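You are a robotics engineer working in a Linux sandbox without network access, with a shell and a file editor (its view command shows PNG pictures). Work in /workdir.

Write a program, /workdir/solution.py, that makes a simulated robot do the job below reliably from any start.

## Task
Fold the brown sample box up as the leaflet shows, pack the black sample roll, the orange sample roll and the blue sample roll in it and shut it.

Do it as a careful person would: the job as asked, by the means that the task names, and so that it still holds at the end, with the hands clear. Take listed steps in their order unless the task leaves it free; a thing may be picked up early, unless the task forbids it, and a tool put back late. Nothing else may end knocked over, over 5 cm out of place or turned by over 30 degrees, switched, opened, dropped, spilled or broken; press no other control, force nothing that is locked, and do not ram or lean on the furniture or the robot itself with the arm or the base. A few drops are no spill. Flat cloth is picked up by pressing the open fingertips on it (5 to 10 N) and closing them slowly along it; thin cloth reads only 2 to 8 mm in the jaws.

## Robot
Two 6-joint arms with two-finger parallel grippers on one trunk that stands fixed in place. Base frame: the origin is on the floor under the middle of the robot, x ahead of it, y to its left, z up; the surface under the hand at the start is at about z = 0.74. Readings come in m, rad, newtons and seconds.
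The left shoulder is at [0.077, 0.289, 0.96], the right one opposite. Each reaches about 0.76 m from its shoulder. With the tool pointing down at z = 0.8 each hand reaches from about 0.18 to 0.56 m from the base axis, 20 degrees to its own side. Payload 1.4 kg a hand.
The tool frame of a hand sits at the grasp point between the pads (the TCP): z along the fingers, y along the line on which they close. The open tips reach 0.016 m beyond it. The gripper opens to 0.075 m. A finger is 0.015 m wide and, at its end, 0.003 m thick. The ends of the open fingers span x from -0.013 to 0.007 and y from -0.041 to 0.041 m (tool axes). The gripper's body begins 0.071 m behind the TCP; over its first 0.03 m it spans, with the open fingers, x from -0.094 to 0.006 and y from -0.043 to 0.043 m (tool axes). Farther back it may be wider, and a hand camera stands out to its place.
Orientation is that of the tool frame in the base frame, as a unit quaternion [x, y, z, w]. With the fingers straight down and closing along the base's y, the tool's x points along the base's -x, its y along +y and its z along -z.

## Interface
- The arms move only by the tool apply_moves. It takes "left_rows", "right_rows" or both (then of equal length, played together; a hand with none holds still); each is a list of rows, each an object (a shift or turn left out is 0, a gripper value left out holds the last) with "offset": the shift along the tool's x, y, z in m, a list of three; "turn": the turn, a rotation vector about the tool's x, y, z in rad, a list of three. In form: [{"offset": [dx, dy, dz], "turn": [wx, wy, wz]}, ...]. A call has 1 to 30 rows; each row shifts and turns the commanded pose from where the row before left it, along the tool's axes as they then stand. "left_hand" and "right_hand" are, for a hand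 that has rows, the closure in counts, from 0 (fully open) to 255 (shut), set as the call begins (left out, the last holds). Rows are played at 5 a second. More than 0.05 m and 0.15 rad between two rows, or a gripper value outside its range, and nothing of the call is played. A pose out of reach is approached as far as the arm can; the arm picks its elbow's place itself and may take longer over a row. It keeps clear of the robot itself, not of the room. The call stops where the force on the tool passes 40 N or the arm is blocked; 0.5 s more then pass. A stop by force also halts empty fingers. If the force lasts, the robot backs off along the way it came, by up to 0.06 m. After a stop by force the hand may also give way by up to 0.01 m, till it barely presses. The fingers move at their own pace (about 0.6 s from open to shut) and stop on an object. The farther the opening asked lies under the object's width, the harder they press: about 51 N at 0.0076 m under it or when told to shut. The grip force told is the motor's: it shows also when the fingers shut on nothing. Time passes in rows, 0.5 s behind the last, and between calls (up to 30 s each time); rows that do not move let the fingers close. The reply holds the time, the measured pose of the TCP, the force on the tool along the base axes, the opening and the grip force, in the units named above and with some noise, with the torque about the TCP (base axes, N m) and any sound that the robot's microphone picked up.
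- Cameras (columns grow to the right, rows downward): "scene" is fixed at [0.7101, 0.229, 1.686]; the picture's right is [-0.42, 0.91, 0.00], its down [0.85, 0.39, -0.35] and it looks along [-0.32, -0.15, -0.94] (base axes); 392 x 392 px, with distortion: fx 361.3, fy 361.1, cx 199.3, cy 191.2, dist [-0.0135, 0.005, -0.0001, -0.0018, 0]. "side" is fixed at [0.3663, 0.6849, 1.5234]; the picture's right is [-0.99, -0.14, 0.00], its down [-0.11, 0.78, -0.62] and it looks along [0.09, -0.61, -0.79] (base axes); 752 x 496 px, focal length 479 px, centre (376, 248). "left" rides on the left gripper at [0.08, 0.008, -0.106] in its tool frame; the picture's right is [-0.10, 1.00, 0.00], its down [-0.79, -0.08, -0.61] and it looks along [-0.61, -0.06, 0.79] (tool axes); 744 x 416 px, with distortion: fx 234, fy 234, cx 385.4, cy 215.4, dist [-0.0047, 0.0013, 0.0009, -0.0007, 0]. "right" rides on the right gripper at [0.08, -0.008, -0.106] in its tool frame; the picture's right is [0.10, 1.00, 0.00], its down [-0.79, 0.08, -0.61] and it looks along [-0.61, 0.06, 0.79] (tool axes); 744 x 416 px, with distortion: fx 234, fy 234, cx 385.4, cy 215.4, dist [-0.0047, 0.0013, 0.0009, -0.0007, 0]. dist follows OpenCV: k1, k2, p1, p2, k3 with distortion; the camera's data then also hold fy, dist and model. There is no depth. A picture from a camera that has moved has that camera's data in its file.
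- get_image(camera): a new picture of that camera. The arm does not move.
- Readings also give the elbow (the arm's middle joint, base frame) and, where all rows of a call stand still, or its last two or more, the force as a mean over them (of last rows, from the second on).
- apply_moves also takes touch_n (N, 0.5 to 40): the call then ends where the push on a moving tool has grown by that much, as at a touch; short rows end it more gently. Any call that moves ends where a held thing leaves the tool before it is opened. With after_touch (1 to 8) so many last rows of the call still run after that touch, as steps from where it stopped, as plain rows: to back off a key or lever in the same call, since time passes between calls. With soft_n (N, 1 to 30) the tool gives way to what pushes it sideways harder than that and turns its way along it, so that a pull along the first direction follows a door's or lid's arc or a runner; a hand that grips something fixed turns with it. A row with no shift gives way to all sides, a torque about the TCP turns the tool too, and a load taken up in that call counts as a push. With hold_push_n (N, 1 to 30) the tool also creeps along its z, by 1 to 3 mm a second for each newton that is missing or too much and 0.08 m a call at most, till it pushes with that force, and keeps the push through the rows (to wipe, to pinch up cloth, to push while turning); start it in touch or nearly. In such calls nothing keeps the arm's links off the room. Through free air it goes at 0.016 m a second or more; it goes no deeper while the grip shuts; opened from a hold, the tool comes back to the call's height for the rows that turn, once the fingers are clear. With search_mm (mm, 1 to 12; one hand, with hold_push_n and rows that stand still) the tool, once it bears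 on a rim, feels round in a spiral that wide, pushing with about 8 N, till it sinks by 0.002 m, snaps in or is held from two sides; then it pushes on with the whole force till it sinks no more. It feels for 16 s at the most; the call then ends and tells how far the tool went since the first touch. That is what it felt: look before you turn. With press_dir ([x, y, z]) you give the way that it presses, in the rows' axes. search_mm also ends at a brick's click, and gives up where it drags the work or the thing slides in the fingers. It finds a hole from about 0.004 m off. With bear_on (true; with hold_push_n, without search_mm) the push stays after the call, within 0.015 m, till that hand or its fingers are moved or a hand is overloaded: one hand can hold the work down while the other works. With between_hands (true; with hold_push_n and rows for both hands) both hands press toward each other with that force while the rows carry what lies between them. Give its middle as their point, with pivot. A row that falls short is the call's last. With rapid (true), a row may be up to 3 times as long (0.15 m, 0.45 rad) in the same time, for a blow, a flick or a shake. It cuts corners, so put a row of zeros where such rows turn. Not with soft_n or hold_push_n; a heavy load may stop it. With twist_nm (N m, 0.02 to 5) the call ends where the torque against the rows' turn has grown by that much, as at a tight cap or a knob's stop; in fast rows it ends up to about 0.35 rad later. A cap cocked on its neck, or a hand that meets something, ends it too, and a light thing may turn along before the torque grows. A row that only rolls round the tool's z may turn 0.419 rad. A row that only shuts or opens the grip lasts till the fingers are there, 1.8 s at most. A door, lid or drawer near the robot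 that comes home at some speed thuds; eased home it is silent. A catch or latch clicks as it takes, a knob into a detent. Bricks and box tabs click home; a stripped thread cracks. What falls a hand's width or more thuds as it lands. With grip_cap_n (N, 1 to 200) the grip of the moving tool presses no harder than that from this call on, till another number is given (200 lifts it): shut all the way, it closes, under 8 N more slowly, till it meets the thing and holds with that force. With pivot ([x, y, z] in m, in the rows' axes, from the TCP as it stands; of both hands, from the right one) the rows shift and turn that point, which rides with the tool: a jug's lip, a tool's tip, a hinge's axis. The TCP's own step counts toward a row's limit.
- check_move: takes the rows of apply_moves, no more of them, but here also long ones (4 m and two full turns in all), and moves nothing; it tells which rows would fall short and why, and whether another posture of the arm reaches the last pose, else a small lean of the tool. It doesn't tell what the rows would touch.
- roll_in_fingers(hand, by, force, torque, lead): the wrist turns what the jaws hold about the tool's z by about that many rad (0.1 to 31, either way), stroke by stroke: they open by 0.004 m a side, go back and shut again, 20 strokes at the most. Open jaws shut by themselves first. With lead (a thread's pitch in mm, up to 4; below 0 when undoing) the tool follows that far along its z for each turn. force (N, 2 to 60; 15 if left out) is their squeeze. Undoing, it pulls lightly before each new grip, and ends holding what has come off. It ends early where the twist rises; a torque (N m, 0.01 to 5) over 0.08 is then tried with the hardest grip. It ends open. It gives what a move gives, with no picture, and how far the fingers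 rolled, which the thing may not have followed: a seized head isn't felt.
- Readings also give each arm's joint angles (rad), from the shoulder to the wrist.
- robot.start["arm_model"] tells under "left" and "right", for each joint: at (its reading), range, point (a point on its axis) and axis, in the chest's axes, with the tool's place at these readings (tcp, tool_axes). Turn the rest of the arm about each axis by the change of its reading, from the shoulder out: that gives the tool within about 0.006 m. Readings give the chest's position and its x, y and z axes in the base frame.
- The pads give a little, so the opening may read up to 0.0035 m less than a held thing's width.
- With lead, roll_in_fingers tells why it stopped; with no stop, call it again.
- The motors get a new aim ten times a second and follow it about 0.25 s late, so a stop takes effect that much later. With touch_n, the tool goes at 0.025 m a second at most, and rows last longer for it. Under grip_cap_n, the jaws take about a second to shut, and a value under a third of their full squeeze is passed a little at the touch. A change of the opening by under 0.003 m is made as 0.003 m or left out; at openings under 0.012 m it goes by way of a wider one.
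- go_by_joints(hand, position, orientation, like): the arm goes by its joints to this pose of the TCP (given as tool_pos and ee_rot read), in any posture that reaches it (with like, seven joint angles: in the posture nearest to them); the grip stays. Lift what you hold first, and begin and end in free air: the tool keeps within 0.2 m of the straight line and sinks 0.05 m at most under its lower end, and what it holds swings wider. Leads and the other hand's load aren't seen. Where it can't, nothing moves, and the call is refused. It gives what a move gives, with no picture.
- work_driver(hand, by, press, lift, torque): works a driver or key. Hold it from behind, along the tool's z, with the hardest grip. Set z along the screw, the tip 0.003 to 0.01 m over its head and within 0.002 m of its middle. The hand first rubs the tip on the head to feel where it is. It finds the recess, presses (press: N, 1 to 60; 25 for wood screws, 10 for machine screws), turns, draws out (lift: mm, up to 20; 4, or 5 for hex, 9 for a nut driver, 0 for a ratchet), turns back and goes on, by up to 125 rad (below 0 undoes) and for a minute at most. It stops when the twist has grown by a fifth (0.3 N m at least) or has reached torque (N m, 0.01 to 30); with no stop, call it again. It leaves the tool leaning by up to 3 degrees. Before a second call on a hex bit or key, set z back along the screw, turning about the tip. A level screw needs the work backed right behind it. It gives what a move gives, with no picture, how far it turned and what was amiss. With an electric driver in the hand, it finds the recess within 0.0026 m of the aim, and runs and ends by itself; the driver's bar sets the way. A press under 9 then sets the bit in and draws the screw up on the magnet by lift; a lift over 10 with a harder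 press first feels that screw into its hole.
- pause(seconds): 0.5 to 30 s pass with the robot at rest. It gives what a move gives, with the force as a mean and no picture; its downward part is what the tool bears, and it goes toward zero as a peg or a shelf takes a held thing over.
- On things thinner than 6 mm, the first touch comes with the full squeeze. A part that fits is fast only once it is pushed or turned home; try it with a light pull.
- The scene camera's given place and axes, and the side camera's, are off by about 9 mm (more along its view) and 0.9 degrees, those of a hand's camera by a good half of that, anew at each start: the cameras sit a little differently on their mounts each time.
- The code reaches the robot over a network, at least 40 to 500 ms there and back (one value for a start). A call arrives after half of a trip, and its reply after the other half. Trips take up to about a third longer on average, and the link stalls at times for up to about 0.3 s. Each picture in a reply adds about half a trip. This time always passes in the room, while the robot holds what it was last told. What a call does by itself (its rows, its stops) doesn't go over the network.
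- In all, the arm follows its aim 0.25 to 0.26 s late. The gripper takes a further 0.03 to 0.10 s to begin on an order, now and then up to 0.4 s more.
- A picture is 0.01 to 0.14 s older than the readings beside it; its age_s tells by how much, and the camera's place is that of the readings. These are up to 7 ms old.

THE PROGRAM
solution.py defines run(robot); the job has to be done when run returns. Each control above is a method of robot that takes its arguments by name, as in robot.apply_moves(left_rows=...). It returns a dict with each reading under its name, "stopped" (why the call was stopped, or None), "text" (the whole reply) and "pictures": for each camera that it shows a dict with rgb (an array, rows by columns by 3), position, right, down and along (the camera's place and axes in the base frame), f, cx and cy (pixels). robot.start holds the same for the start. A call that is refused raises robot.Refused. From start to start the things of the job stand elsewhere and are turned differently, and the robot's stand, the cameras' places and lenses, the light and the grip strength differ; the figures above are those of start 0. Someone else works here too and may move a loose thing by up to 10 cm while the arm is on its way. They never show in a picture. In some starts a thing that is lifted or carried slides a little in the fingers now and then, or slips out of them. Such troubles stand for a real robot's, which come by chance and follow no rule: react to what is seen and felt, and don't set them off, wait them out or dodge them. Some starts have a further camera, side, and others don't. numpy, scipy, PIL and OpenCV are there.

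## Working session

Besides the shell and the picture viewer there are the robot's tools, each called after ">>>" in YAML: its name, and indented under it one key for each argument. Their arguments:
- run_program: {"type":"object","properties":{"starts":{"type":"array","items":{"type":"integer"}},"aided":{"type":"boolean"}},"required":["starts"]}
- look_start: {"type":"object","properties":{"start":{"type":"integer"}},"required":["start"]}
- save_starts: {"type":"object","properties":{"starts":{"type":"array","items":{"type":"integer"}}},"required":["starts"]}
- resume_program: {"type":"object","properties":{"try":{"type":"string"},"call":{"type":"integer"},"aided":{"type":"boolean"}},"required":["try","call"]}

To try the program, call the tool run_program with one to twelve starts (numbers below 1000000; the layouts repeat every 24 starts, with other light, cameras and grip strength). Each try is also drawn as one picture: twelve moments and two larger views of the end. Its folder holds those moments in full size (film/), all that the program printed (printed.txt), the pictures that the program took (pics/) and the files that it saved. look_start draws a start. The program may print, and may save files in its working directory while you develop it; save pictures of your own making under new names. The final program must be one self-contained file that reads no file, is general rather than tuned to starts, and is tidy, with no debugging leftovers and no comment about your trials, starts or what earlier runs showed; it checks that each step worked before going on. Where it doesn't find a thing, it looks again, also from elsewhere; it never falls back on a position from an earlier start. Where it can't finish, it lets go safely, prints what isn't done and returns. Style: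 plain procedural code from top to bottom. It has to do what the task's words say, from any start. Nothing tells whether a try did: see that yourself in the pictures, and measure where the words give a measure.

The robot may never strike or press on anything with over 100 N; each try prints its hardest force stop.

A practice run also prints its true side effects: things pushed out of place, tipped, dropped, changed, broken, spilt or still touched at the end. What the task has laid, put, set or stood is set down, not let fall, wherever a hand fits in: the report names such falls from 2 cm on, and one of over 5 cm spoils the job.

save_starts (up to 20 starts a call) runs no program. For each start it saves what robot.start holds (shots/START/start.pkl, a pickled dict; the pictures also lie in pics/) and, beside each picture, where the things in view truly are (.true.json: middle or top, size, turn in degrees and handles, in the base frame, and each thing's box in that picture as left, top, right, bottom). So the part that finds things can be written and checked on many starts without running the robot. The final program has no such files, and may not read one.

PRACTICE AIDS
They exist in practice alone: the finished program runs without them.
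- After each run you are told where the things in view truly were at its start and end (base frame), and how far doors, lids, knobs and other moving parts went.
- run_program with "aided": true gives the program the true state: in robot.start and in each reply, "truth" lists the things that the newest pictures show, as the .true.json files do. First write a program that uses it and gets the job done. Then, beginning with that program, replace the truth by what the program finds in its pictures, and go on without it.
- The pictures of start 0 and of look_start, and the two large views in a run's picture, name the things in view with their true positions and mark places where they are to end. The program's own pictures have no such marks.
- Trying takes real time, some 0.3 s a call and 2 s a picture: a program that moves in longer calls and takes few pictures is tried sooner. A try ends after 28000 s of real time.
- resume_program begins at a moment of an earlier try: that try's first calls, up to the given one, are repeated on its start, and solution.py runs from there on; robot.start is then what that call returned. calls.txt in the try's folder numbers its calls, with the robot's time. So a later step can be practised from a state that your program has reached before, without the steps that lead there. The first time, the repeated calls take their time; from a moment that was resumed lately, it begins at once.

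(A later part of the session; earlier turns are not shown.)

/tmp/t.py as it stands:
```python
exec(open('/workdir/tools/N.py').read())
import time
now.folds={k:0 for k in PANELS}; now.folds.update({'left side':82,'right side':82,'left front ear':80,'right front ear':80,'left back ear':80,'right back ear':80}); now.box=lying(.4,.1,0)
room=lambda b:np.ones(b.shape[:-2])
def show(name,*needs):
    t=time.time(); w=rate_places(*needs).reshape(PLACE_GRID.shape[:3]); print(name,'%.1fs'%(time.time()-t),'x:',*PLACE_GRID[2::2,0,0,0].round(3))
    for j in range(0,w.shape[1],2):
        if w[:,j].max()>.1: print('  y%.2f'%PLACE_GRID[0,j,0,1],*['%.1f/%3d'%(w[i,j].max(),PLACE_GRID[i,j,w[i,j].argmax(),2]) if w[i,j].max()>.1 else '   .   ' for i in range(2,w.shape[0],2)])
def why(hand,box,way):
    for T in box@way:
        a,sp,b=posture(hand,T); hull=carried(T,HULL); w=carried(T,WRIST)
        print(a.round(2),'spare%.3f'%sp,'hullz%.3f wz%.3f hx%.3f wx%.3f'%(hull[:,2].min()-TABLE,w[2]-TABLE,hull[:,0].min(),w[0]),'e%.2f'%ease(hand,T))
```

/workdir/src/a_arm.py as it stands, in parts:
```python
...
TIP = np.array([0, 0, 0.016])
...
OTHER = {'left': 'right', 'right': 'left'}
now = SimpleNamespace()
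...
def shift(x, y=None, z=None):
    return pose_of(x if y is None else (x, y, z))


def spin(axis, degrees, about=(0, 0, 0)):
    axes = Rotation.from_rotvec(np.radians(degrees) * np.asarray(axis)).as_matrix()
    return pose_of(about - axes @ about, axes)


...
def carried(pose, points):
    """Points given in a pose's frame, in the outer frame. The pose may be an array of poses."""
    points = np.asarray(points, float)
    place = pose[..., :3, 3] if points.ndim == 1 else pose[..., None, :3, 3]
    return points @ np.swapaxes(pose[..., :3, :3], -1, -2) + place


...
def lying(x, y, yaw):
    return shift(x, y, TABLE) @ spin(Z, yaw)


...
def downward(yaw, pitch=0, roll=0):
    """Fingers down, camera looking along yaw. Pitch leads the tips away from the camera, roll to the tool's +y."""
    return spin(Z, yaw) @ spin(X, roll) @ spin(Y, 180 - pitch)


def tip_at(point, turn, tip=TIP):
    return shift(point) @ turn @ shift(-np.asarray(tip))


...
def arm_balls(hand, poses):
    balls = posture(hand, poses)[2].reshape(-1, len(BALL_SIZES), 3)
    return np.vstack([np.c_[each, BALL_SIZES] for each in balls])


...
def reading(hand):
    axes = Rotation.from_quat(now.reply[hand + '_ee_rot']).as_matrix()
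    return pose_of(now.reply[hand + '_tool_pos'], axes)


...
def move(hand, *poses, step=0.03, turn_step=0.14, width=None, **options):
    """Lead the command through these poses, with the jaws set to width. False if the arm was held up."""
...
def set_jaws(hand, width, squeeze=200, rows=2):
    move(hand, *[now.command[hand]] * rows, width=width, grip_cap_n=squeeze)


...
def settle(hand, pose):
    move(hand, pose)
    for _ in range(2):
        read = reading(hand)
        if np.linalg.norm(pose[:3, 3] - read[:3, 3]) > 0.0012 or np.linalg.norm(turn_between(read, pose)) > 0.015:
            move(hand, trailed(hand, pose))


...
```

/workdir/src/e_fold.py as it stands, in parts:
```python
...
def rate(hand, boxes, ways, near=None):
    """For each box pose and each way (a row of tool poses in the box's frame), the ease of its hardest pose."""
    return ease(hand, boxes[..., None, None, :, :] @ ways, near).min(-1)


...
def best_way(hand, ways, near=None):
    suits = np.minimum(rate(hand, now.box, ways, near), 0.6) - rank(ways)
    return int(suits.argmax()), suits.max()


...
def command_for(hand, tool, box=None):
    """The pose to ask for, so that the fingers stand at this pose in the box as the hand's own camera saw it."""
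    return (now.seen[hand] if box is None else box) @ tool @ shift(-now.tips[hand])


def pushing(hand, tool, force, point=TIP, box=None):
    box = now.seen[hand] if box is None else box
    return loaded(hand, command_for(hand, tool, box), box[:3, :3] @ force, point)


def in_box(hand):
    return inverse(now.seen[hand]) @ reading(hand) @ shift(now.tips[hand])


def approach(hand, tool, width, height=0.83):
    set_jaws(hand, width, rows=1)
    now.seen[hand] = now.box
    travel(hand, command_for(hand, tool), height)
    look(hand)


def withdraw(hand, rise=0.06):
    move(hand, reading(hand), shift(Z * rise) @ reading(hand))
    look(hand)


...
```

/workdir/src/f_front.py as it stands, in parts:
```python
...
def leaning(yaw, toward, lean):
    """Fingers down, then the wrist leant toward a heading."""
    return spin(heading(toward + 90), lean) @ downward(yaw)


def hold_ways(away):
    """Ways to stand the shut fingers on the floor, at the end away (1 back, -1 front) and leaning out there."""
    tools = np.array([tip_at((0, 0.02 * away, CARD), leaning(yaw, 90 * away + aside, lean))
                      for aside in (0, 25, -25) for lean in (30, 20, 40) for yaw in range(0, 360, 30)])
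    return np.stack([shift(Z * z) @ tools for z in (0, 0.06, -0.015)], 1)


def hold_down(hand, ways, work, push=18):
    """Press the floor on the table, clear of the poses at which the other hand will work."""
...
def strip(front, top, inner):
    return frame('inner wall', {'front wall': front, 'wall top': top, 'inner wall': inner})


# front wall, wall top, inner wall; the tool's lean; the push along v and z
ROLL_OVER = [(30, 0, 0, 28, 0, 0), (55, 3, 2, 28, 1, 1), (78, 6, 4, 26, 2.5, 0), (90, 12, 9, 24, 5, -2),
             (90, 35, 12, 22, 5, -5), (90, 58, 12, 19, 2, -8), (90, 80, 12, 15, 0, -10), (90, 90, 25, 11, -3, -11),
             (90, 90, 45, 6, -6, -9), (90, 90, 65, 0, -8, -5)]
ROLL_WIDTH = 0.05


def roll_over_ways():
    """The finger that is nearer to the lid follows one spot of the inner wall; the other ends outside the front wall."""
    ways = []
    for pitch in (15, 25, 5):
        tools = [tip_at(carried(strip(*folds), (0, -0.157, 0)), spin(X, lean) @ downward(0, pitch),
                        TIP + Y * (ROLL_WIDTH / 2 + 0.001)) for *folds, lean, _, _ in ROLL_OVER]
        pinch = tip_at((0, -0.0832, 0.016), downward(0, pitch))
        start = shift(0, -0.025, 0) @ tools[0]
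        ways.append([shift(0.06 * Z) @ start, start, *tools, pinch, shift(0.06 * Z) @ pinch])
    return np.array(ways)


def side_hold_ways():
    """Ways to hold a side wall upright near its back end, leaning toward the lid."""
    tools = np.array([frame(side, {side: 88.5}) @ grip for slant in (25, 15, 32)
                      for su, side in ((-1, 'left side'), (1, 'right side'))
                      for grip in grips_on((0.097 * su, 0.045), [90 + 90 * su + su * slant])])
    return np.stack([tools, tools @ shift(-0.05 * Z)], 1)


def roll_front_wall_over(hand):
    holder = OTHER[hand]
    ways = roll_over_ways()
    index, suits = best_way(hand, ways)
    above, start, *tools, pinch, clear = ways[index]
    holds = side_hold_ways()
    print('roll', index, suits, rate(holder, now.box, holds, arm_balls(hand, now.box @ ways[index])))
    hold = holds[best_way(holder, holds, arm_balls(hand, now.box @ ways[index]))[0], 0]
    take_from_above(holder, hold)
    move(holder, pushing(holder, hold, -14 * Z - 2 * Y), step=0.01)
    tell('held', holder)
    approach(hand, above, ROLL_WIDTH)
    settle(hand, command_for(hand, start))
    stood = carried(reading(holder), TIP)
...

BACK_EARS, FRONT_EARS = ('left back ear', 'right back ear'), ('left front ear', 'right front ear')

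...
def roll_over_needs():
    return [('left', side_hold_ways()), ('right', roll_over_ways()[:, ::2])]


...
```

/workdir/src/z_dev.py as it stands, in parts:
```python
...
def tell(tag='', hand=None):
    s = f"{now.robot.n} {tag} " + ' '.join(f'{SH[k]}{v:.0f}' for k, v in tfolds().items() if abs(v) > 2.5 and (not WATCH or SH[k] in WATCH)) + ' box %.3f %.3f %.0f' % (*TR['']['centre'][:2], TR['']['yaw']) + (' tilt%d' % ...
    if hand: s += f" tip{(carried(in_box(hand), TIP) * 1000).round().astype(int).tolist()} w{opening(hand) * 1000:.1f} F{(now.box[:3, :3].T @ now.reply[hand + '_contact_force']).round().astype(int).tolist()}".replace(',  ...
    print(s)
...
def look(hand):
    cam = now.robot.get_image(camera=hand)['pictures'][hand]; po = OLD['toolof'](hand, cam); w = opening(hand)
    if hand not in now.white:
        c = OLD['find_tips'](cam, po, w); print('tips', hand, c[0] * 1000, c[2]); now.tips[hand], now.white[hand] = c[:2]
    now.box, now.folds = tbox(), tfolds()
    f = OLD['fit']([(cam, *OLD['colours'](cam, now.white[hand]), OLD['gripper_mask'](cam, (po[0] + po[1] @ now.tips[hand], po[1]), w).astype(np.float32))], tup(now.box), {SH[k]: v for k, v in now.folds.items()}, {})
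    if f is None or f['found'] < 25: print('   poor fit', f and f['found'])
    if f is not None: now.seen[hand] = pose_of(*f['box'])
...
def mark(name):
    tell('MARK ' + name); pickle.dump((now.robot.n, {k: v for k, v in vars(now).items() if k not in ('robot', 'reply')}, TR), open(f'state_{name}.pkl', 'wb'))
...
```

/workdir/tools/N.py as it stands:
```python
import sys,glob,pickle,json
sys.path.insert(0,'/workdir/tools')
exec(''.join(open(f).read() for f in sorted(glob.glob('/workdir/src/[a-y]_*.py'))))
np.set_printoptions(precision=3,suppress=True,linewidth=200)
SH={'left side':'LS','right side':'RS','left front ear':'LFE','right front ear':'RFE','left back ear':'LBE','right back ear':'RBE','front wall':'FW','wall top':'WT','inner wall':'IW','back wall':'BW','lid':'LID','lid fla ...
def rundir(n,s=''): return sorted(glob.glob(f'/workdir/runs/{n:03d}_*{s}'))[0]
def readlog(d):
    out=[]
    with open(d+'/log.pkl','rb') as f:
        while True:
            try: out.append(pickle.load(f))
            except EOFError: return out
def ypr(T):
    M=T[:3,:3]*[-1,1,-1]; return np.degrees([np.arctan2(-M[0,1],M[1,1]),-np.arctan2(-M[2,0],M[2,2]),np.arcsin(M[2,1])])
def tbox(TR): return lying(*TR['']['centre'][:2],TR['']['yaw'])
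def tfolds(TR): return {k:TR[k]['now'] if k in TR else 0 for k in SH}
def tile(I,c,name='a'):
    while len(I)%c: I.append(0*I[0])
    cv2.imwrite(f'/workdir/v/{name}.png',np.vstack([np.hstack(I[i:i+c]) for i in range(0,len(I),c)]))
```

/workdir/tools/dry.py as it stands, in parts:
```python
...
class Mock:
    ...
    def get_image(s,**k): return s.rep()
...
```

```bash
cd /workdir
python3 - <<'E'
s=open('src/f_front.py').read()
a=s.index("# front wall, wall top, inner wall; the tool's lean"); b=s.index("BACK_EARS, FRONT_EARS")
s=s[:a]+'''# front wall, wall top, inner wall; the tool's lean; the push along v and z
ROLL_OVER = [(30, 0, 0, 28, 0, 0), (55, 3, 2, 28, 1, 1), (78, 6, 4, 25, 2.5, 0), (92, 12, 9, 20, 5, -2),
             (93, 35, 12, 14, 5, -5), (93, 55, 13, 8, 1, -8), (88, 65, 25, 4, -3, -12)]
ROLL_WIDTH, ROLL_AT = 0.05, -0.03


def roll_over_ways():
    """The finger that is nearer to the lid follows one spot of the inner wall; the other ends outside the front wall."""
    ways = []
    for pitch in (25, 18, 32):
        tools = [tip_at(carried(strip(*folds), (ROLL_AT, -0.16, 0)), spin(X, lean) @ downward(0, pitch),
                        TIP + Y * (ROLL_WIDTH / 2 + 0.001)) for *folds, lean, _, _ in ROLL_OVER]
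        pinch, aside = [tip_at((ROLL_AT, -0.0832, 0.015), downward(0, each)) for each in (pitch, 38)]
        start = shift(0, -0.025, 0) @ tools[0]
        ways.append([shift(0.06 * Z) @ start, start, *tools, pinch, aside, shift(0.06 * Z) @ aside])
    return np.array(ways)


def top_press_ways():
    tools = np.array([tip_at((u, -0.082, 0.041), leaning(yaw, toward, lean)) for lean, toward in
                      ((0, 0), (12, 90), (12, 180), (20, 90), (20, 135)) for u in (0.045, 0.06) for yaw in (90, -90, 60, -60)])
    return np.stack([shift(Z * z) @ tools for z in (0, 0.04, -0.02)], 1)


def press_wall_top(hand):
    ways = top_press_ways()
    index, suits = best_way(hand, ways, arm_balls(OTHER[hand], reading(OTHER[hand])))
    print('press', index, suits)
    tool, above, _ = ways[index]
    move(hand, reading(hand), shift(0.08 * Z) @ reading(hand))
    move(hand, *[command_for(hand, each) for each in (shift(0, 0.06, 0.01) @ above, above)])
    look(hand)
    settle(hand, command_for(hand, shift(0.015 * Z) @ tool))
    for push in (5, 12, 20, 28, 35):
        move(hand, pushing(hand, tool, -push * Z), step=0.008)
        tell(f'  push {push}', hand)
    now.robot.get_image(camera=OTHER[hand])
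    withdraw(hand)


def roll_front_wall_over(hand):
    ways = roll_over_ways()
    index, suits = best_way(hand, ways)
    print('roll', index, suits)
    above, start, *tools, pinch, aside, clear = ways[index]
    hold_down(OTHER[hand], hold_ways(1), ways[index], 25)
    approach(hand, above, ROLL_WIDTH)
    settle(hand, command_for(hand, start))
    for tool, stage in zip(tools, ROLL_OVER):
        move(hand, pushing(hand, tool, [0, *stage[-2:]]), step=0.012)
        tell(f'  {stage[:3]} {(carried(tool, TIP) * 1000).round()}', hand)
    for back in range(4, 30, 2):
        if carried(in_box(hand), TIP)[2] < 0.022:
            break
        move(hand, pushing(hand, tools[-1], [0, -back, -16]), step=0.008)
        tell(f'  back {back}', hand)
    move(hand, *[pushing(hand, pinch, -3 * Z)] * 5, width=0, grip_cap_n=200)
    tell('pinch', hand)
    set_jaws(hand, 0, 14)
    move(hand, command_for(hand, aside))
    tell('aside', hand); mark('pinch')
    press_wall_top(OTHER[hand])
    set_jaws(hand, 0.04)
    move(hand, reading(hand), command_for(hand, clear))
    look(hand)


'''+s[b:]
s=s.replace("return [('left', side_hold_ways()), ('right', roll_over_ways()[:, ::2])]","return [('left', hold_ways(1)[:36]), ('left', top_press_ways()), ('right', roll_over_ways()[:, 1::2])]")
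open('src/f_front.py','w').write(s)
E
cat > /tmp/a.py <<'E'
exec(open('/tmp/t.py').read())
B=lying(.406,.165,-5); W=roll_over_ways(); print(rate('right',B,W)); print(rate('left',B,top_press_ways(),arm_balls('right',B@W[0,-2])).round(1))
show('ro',*roll_over_needs())
E
python3 /tmp/a.py; ./mk f2 46 strip
```

```text
[0.693 0.752 0.554]
[-0.5 -0.5 -0.2 -0.2 -0.  -0.   0.3  0.3 -0.3 -0.6 -0.6 -0.3  0.2 -0.1 -0.3  0.2 -1.2 -1.2 -0.9 -0.9 -0.7 -0.7 -0.4 -0.4 -0.  -0.5 -0.9 -0.2  0.4 -0.  -0.5  0.3 -0.9 -1.5 -1.3 -1.1 -0.5 -1.1 -1.1
 -0.6]
ro 1.9s x: 0.365 0.39 0.415 0.44 0.465 0.49 0.515 0.54
  y0.03 0.6/ 25 0.6/ 15 0.6/  0 0.6/-10 0.6/ -5 0.5/-20 0.2/-15    .   
  y0.08 0.6/ 25 0.6/ 15 0.6/  0 0.6/-10 0.6/-15 0.6/-20 0.5/-15 0.2/-10
  y0.13 0.6/ 25 0.6/ 15 0.6/  0 0.6/-10 0.6/-15 0.6/-15 0.6/ 10 0.4/-10
  y0.18 0.6/ 25 0.6/ 15 0.6/  0 0.6/ -5 0.6/  0 0.5/ 15 0.3/ 15    .   
  y0.23 0.6/ 25 0.6/ 15 0.6/ 25 0.4/ 20 0.2/ 20    .       .       .   
  y0.28 0.3/ 30 0.2/ 25    .       .       .       .       .       .   
resume 046_start16 323
```

```bash
cd /workdir; ls; wc -l src/* exp/*
```

```text
__pycache__
exp
log.pkl
mk
pics
runs
shots
solution.py
src
start0
tools
v
  269 src/a_arm.py
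   70 src/b_box.py
  278 src/e_fold.py
  225 src/f_front.py
   52 src/z_dev.py
   24 exp/e1.py
   23 exp/e2.py
   19 exp/e3.py
    9 exp/e4.py
   11 exp/e5.py
   20 exp/e6.py
    6 exp/e7.py
   11 exp/f1.py
    4 exp/f2.py
   10 exp/f3.py
   53 exp/fold.py
   28 exp/hand.py
  132 exp/lib.py
  139 exp/see.py
    6 exp/side.py
   71 exp/turn.py
   51 exp/two.py
 1511 total
```

```bash
cd /workdir; cat src/a_arm.py src/b_box.py
```

```text
"""Fold a mailer box from its flat blank, pack three rolls in it and shut it."""
from types import SimpleNamespace

import cv2
import numpy as np
from scipy import ndimage
from scipy.spatial.transform import Rotation

TABLE = 0.74
X, Y, Z = np.eye(3)
TIP = np.array([0, 0, 0.016])
SIGN = {'left': 1, 'right': -1}
OTHER = {'left': 'right', 'right': 'left'}

now = SimpleNamespace()


class Stuck(Exception):
    """A step of the job cannot be done."""


# ------------------------------------------------------------------ poses, as 4 x 4 matrices

def sin(degrees):
    return np.sin(np.radians(degrees))


def cos(degrees):
    return np.cos(np.radians(degrees))


def heading(degrees):
    return np.array([cos(degrees), sin(degrees), 0])


def pose_of(position, axes=np.eye(3)):
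    pose = np.eye(4)
    pose[:3, :3], pose[:3, 3] = axes, position
    return pose


def shift(x, y=None, z=None):
    return pose_of(x if y is None else (x, y, z))


def spin(axis, degrees, about=(0, 0, 0)):
    axes = Rotation.from_rotvec(np.radians(degrees) * np.asarray(axis)).as_matrix()
    return pose_of(about - axes @ about, axes)


def inverse(pose):
    return np.linalg.inv(pose)


def carried(pose, points):
    """Points given in a pose's frame, in the outer frame. The pose may be an array of poses."""
    points = np.asarray(points, float)
    place = pose[..., :3, 3] if points.ndim == 1 else pose[..., None, :3, 3]
    return points @ np.swapaxes(pose[..., :3, :3], -1, -2) + place


def turn_between(a, b):
    return Rotation.from_matrix(b[:3, :3] @ a[:3, :3].T).as_rotvec()


def blend(a, b, part):
    axes = Rotation.from_rotvec(turn_between(a, b) * part).as_matrix() @ a[:3, :3]
    return pose_of(a[:3, 3] + (b[:3, 3] - a[:3, 3]) * part, axes)


def lying(x, y, yaw):
    return shift(x, y, TABLE) @ spin(Z, yaw)


def yaw_of(pose):
    return np.degrees(np.arctan2(pose[1, 0], pose[0, 0]))


def downward(yaw, pitch=0, roll=0):
    """Fingers down, camera looking along yaw. Pitch leads the tips away from the camera, roll to the tool's +y."""
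    return spin(Z, yaw) @ spin(X, roll) @ spin(Y, 180 - pitch)


def tip_at(point, turn, tip=TIP):
    return shift(point) @ turn @ shift(-np.asarray(tip))


# ------------------------------------------------------------------ the arms' reach

JOINT_LOW = np.array([-2.583, -1.536, 0.035, -1.536, 0.035, -2.059])
JOINT_HIGH = np.array([3.019, 2.059, 3.054, 1.536, 3.107, 2.059])
JOINT_STIFFNESS = np.array([80, 80, 80, 10, 10, 10])
UPPER_ARM, FOREARM, FOREARM_BEND, WRIST_LINK = 0.264, np.hypot(0.245, 0.06), np.arctan2(0.06, 0.245), 0.074
WRIST = np.array([-0.044, 0, -0.1663])
HULL = np.array([(x, y, z) for x in (-0.094, 0.006) for y in (-0.043, 0.043) for z in (-0.071, -0.101)]
                + [(0.095, y, -0.094) for y in (-0.02, 0.02)] + [(-0.052, y, -0.032) for y in (-0.013, 0.013)])
HAND_BALLS = np.array([(0, 0, 0), (-0.02, 0, -0.04), (-0.07, 0, -0.085), (-0.02, 0, -0.085), (0.08, 0, -0.106),
                       (-0.044, 0, -0.13), WRIST])
BALL_SIZES = np.array([0.02, 0.04, 0.05, 0.05, 0.03, 0.05, 0.06, 0.055, 0.05, 0.06])


def arm_base(hand):
    return np.array([0.06, 0.3 * SIGN[hand], 0.96])


def posture(hand, pose):
    """Joint angles for tool poses, the length of arm to spare, and the middles of balls that cover the arm."""
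    wrist = carried(pose, WRIST) - arm_base(hand)
    swing = np.arctan2(wrist[..., 1], wrist[..., 0])
    out = np.stack([np.cos(swing), np.sin(swing), 0 * swing], -1)
    axes = pose[..., :3, :3] * [-1, 1, -1]
    along = np.einsum('...i,...ij->...j', out, axes)
    across = np.einsum('...i,...ij->...j', np.cross(Z, out), axes)
    lean = np.arctan2(along[..., 2], axes[..., 2, 2])
    far = np.hypot(wrist[..., 0], wrist[..., 1]) - 0.02 + WRIST_LINK * np.sin(lean)
    high = wrist[..., 2] + WRIST_LINK * np.cos(lean)
    span = np.hypot(far, high)
    corner = (UPPER_ARM ** 2 + span ** 2 - FOREARM ** 2) / (2 * UPPER_ARM * span)
    shoulder = np.arctan2(far, high) - np.arccos(np.clip(corner, -1, 1))
    elbow_far, elbow_high = UPPER_ARM * np.sin(shoulder), UPPER_ARM * np.cos(shoulder)
    slope = np.arctan2(elbow_high - high, far - elbow_far) + FOREARM_BEND
    sign = SIGN[hand]
    angles = np.stack([-sign * swing, shoulder, slope - shoulder + np.pi / 2, lean - slope + np.pi / 2,
                       np.pi / 2 - sign * np.arcsin(np.clip(across[..., 2], -1, 1)),
                       sign * np.arctan2(across[..., 0], across[..., 1])], -1)
    elbow = arm_base(hand) + out * (elbow_far[..., None] + 0.02) + Z * elbow_high[..., None]
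    knuckle = arm_base(hand) + out * (far[..., None] + 0.02) + Z * high[..., None]
    balls = np.concatenate([carried(pose, HAND_BALLS), np.stack([knuckle, (knuckle + elbow) / 2, elbow], -2)], -2)
    return angles, UPPER_ARM + FOREARM - span, balls


def tool_pose(hand, angles):
    swing, shoulder, elbow, lean, side, roll = np.degrees(angles)
    sign = SIGN[hand]
    return (shift(arm_base(hand)) @ spin(Z, -sign * swing) @ shift(0.02, 0, 0) @ spin(Y, shoulder)
            @ shift(0, 0, UPPER_ARM) @ spin(Y, elbow - 90) @ shift(0.245, 0, 0.06) @ spin(Y, lean - 90)
            @ shift(0, 0, -WRIST_LINK) @ spin(X, sign * (side - 90)) @ spin(Z, sign * roll) @ spin(Y, 180)
            @ shift(-WRIST))


def ease(hand, pose, balls_near=None, floor=TABLE + 0.003):
    """How easily the arm stands at these poses: 1 with room all round, under 0 not at all."""
    angles, spare, balls = posture(hand, pose)
    hull = carried(pose, HULL)
    wrist = carried(pose, WRIST)
    chest = np.minimum(np.maximum(hull[..., 0] - 0.195, hull[..., 2] - 0.95).min(-1),
                       np.maximum(wrist[..., 0] - 0.215, wrist[..., 2] - 0.975))
    margins = [(np.minimum(angles - JOINT_LOW, JOINT_HIGH - angles).min(-1) - 0.05) / 0.3, (spare - 0.004) / 0.04,
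               chest / 0.04, (hull[..., 2].min(-1) - floor) / 0.02, (balls[..., 6, 2] - 0.07 - floor) / 0.02]
    if balls_near is not None:
        margins.append(gap_between(balls, balls_near) / 0.03)
    return np.minimum(np.min(margins, 0), 1)


def gap_between(balls, others):
    """Least gap between an arm's balls and others, which are rows of x, y, z and size."""
    apart = np.linalg.norm(balls[..., None, :] - others[:, :3], axis=-1)
    return (apart - BALL_SIZES[:, None] - others[:, 3]).min((-1, -2))


def arm_balls(hand, poses):
    balls = posture(hand, poses)[2].reshape(-1, len(BALL_SIZES), 3)
    return np.vstack([np.c_[each, BALL_SIZES] for each in balls])


def give(hand, pose, point=TIP):
    """Each joint's turn for each newton with which a point of the tool pushes."""
    angles = posture(hand, pose)[0]
    here = carried(tool_pose(hand, angles), point)
    levers = np.array([carried(tool_pose(hand, angles + nudge), point) - here for nudge in np.eye(6) * 1e-6]) / 1e-6
    return levers / JOINT_STIFFNESS[:, None]


def loaded(hand, pose, force, point=TIP):
    """The command under which the soft arm, standing at pose, pushes with this force."""
    return tool_pose(hand, posture(hand, pose)[0] + give(hand, pose, point) @ force)


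# ------------------------------------------------------------------ moving

def reading(hand):
    axes = Rotation.from_quat(now.reply[hand + '_ee_rot']).as_matrix()
    return pose_of(now.reply[hand + '_tool_pos'], axes)


def opening(hand):
    return now.reply[hand + '_opening']


def rows_to(start, goal, step, turn_step):
    turn = start[:3, :3].T @ turn_between(start, goal)
    way = goal[:3, 3] - start[:3, 3]
    count = int(np.ceil(max(np.linalg.norm(way) / step, np.linalg.norm(turn) / turn_step, 1e-6)))
    return [{'offset': (way @ blend(start, goal, i / count)[:3, :3] / count).tolist(),
             'turn': (turn / count).tolist()} for i in range(count)]


def move(hand, *poses, step=0.03, turn_step=0.14, width=None, **options):
    """Lead the command through these poses, with the jaws set to width. False if the arm was held up."""
    rows = []
    for pose in poses:
        angles, spare, _ = posture(hand, pose)
        if np.minimum(angles - JOINT_LOW, JOINT_HIGH - angles).min() < 0.02 or spare < 0.001:
            break
        rows += rows_to(now.command[hand], pose, step, turn_step)
        now.command[hand] = pose
    if width is not None:
        options[hand + '_hand'] = int(np.clip(round(255 * (1 - width / 0.075)), 0, 255))
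    for first in range(0, len(rows), 30):
        now.reply = now.robot.apply_moves(**{hand + '_rows': rows[first:first + 30]}, **options)
        if now.reply['stopped'] or 'out of reach' in now.reply['text']:
            now.command[hand] = reading(hand)
            return False
    return now.command[hand] is poses[-1]


def set_jaws(hand, width, squeeze=200, rows=2):
    move(hand, *[now.command[hand]] * rows, width=width, grip_cap_n=squeeze)


def wait(seconds):
    now.reply = now.robot.pause(seconds=seconds)


def trailed(hand, pose, most=12):
    """The command that should bring the tool to pose if it goes on trailing as now, under a load of most newtons."""
    lag = posture(hand, now.command[hand])[0] - posture(hand, reading(hand))[0]
    force = np.linalg.lstsq(give(hand, pose) * JOINT_STIFFNESS[:, None], lag * JOINT_STIFFNESS, rcond=None)[0]
    return tool_pose(hand, posture(hand, pose)[0] + lag * most / max(np.linalg.norm(force), most))


def settle(hand, pose):
    move(hand, pose)
    for _ in range(2):
        read = reading(hand)
        if np.linalg.norm(pose[:3, 3] - read[:3, 3]) > 0.0012 or np.linalg.norm(turn_between(read, pose)) > 0.015:
            move(hand, trailed(hand, pose))


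def travel(hand, goal, height=0.83):
    """Through free air: up, over by the joints, by the way that leaves most room, and down."""
    start = now.command[hand]
    others = arm_balls(OTHER[hand], reading(OTHER[hand]))

    def raised(pose, to):
        poses = np.array([shift(Z * rise) @ pose for rise in np.linspace(0, max(to - pose[2, 3], 0), 8)])
        return poses[max(np.cumprod(ease(hand, poses) > min(0.1, ease(hand, pose) - 0.01)).sum() - 1, 0)]

    def by_joints(a, b):
        a, b = posture(hand, a)[0], posture(hand, b)[0]
        return [tool_pose(hand, each) for each in np.linspace(a, b, int(np.abs(b - a).max() / 0.12) + 2)]

    def worth(way):
        way = np.array(way)
        return min(ease(hand, way, others).min(), 0.4, (carried(way, TIP)[:, 2].min() - height + 0.06) / 0.05)

    ways = []
    for rise in (0, 0.05):
        first, last = raised(start, height + rise), raised(goal, height + rise)
        ways.append(by_joints(first, last))
        for aside in (0.15, 0.3):
            hub = posture(hand, shift(0.34, aside * SIGN[hand], max(0.92, height + rise)) @ downward(0))[0]
            hub[5] = (posture(hand, first)[0][5] + posture(hand, last)[0][5]) / 2
            ways.append(by_joints(first, tool_pose(hand, hub)) + by_joints(tool_pose(hand, hub), last))
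    return move(hand, *max(ways, key=lambda way: worth(way) - 0.003 * len(way)), goal, step=0.045)


def park(hand):
    travel(hand, shift(0.28, 0.38 * SIGN[hand], 0.95) @ downward(0), 0.88)


# ------------------------------------------------------------------ the blank
# Its frame lies under the middle of the floor, u (x) to the right side wall and v (y) to the lid.

CARD = 0.003


def mirrored(outline):
    return [(-u, v) for u, v in outline[::-1]]


def both_halves(outline):
    return outline + mirrored(outline)


SIDE = [(.0815, -.0832), (.1198, -.0832), (.1198, .0832), (.0815, .0832)]
FRONT_EAR = [(.085, -.0832), (.085, -.1325), (.1085, -.1325), (.118, -.114), (.118, -.0832)]
BACK_EAR = [(.118, .0832), (.118, .109), (.1085, .1285), (.085, .1285), (.085, .0832)]
WING = [(.077, .1295), (.085, .132), (.093, .138), (.1015, .1505), (.107, .164), (.107, .2697), (.077, .280)]
TAB = [(.029, -.169), (.029, -.172), (.061, -.172), (.061, -.169)]

# panel: the panel it hangs on, a point of its crease, the axis it folds up about, its convex pieces
PANELS = {
    'floor': (None, None, None, [both_halves([(.0815, -.0866), (.0815, .0866)])]),
    'right side': ('floor', (.0815, 0), -Y, [SIDE]),
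    'left side': ('floor', (-.0815, 0), Y, [mirrored(SIDE)]),
    'right front ear': ('right side', (.1, -.0832), -X, [FRONT_EAR]),
    'left front ear': ('left side', (-.1, -.0832), -X, [mirrored(FRONT_EAR)]),
    'right back ear': ('right side', (.1, .0832), X, [BACK_EAR]),
    'left back ear': ('left side', (-.1, .0832), X, [mirrored(BACK_EAR)]),
    'front wall': ('floor', (0, -.0866), -X, [both_halves([(.083, -.1247), (.083, -.0866)])]),
    'wall top': ('front wall', (0, -.1247), -X, [both_halves([(.080, -.1315), (.080, -.1247)])]),
    'inner wall': ('wall top', (0, -.1315), -X, [both_halves([(.076, -.169), (.079, -.1315)]), TAB, mirrored(TAB)]),
    'back wall': ('floor', (0, .0866), X, [both_halves([(.0815, .0866), (.0815, .1244)])]),
    'lid': ('back wall', (0, .1244), X, [both_halves([(.077, .1244), (.077, .2875)])]),
    'lid flap': ('lid', (0, .2875), X, [both_halves([(.072, .2875), (.061, .3175)])]),
    'right lid wing': ('lid', (.077, .2), -Y, [WING]),
    'left lid wing': ('lid', (-.077, .2), Y, [mirrored(WING)]),
}


def frame(panel, folds):
    """Where the folds (degrees by panel) take a panel from its place in the flat blank."""
    parent, crease, axis, _ = PANELS[panel]
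    if parent is None:
        return np.eye(4)
    return frame(parent, folds) @ spin(axis, folds.get(panel, 0), np.array([*crease, CARD / 2]))


def rim_of(panel):
    """Points along both edges of a panel's rim, and the rim's direction at each."""
    points, ways = [], []
    for outline in PANELS[panel][3]:
        for a, b in zip(np.array(outline), np.roll(outline, -1, 0)):
            length = np.linalg.norm(b - a)
            count = int(length / 0.005)
            for i in range(count):
                for z in (0, CARD):
                    points.append([*(a + (b - a) * (i + 0.5) / count), z])
                    ways.append([*((b - a) / length), 0])
    return np.array(points), np.array(ways)


RIMS = {panel: rim_of(panel) for panel in PANELS}


def corners(folds, panels=PANELS):
    return np.vstack([carried(frame(panel, folds), [(u, v, z) for outline in PANELS[panel][3] for u, v in outline
                                                    for z in (0, CARD)]) for panel in panels])
```

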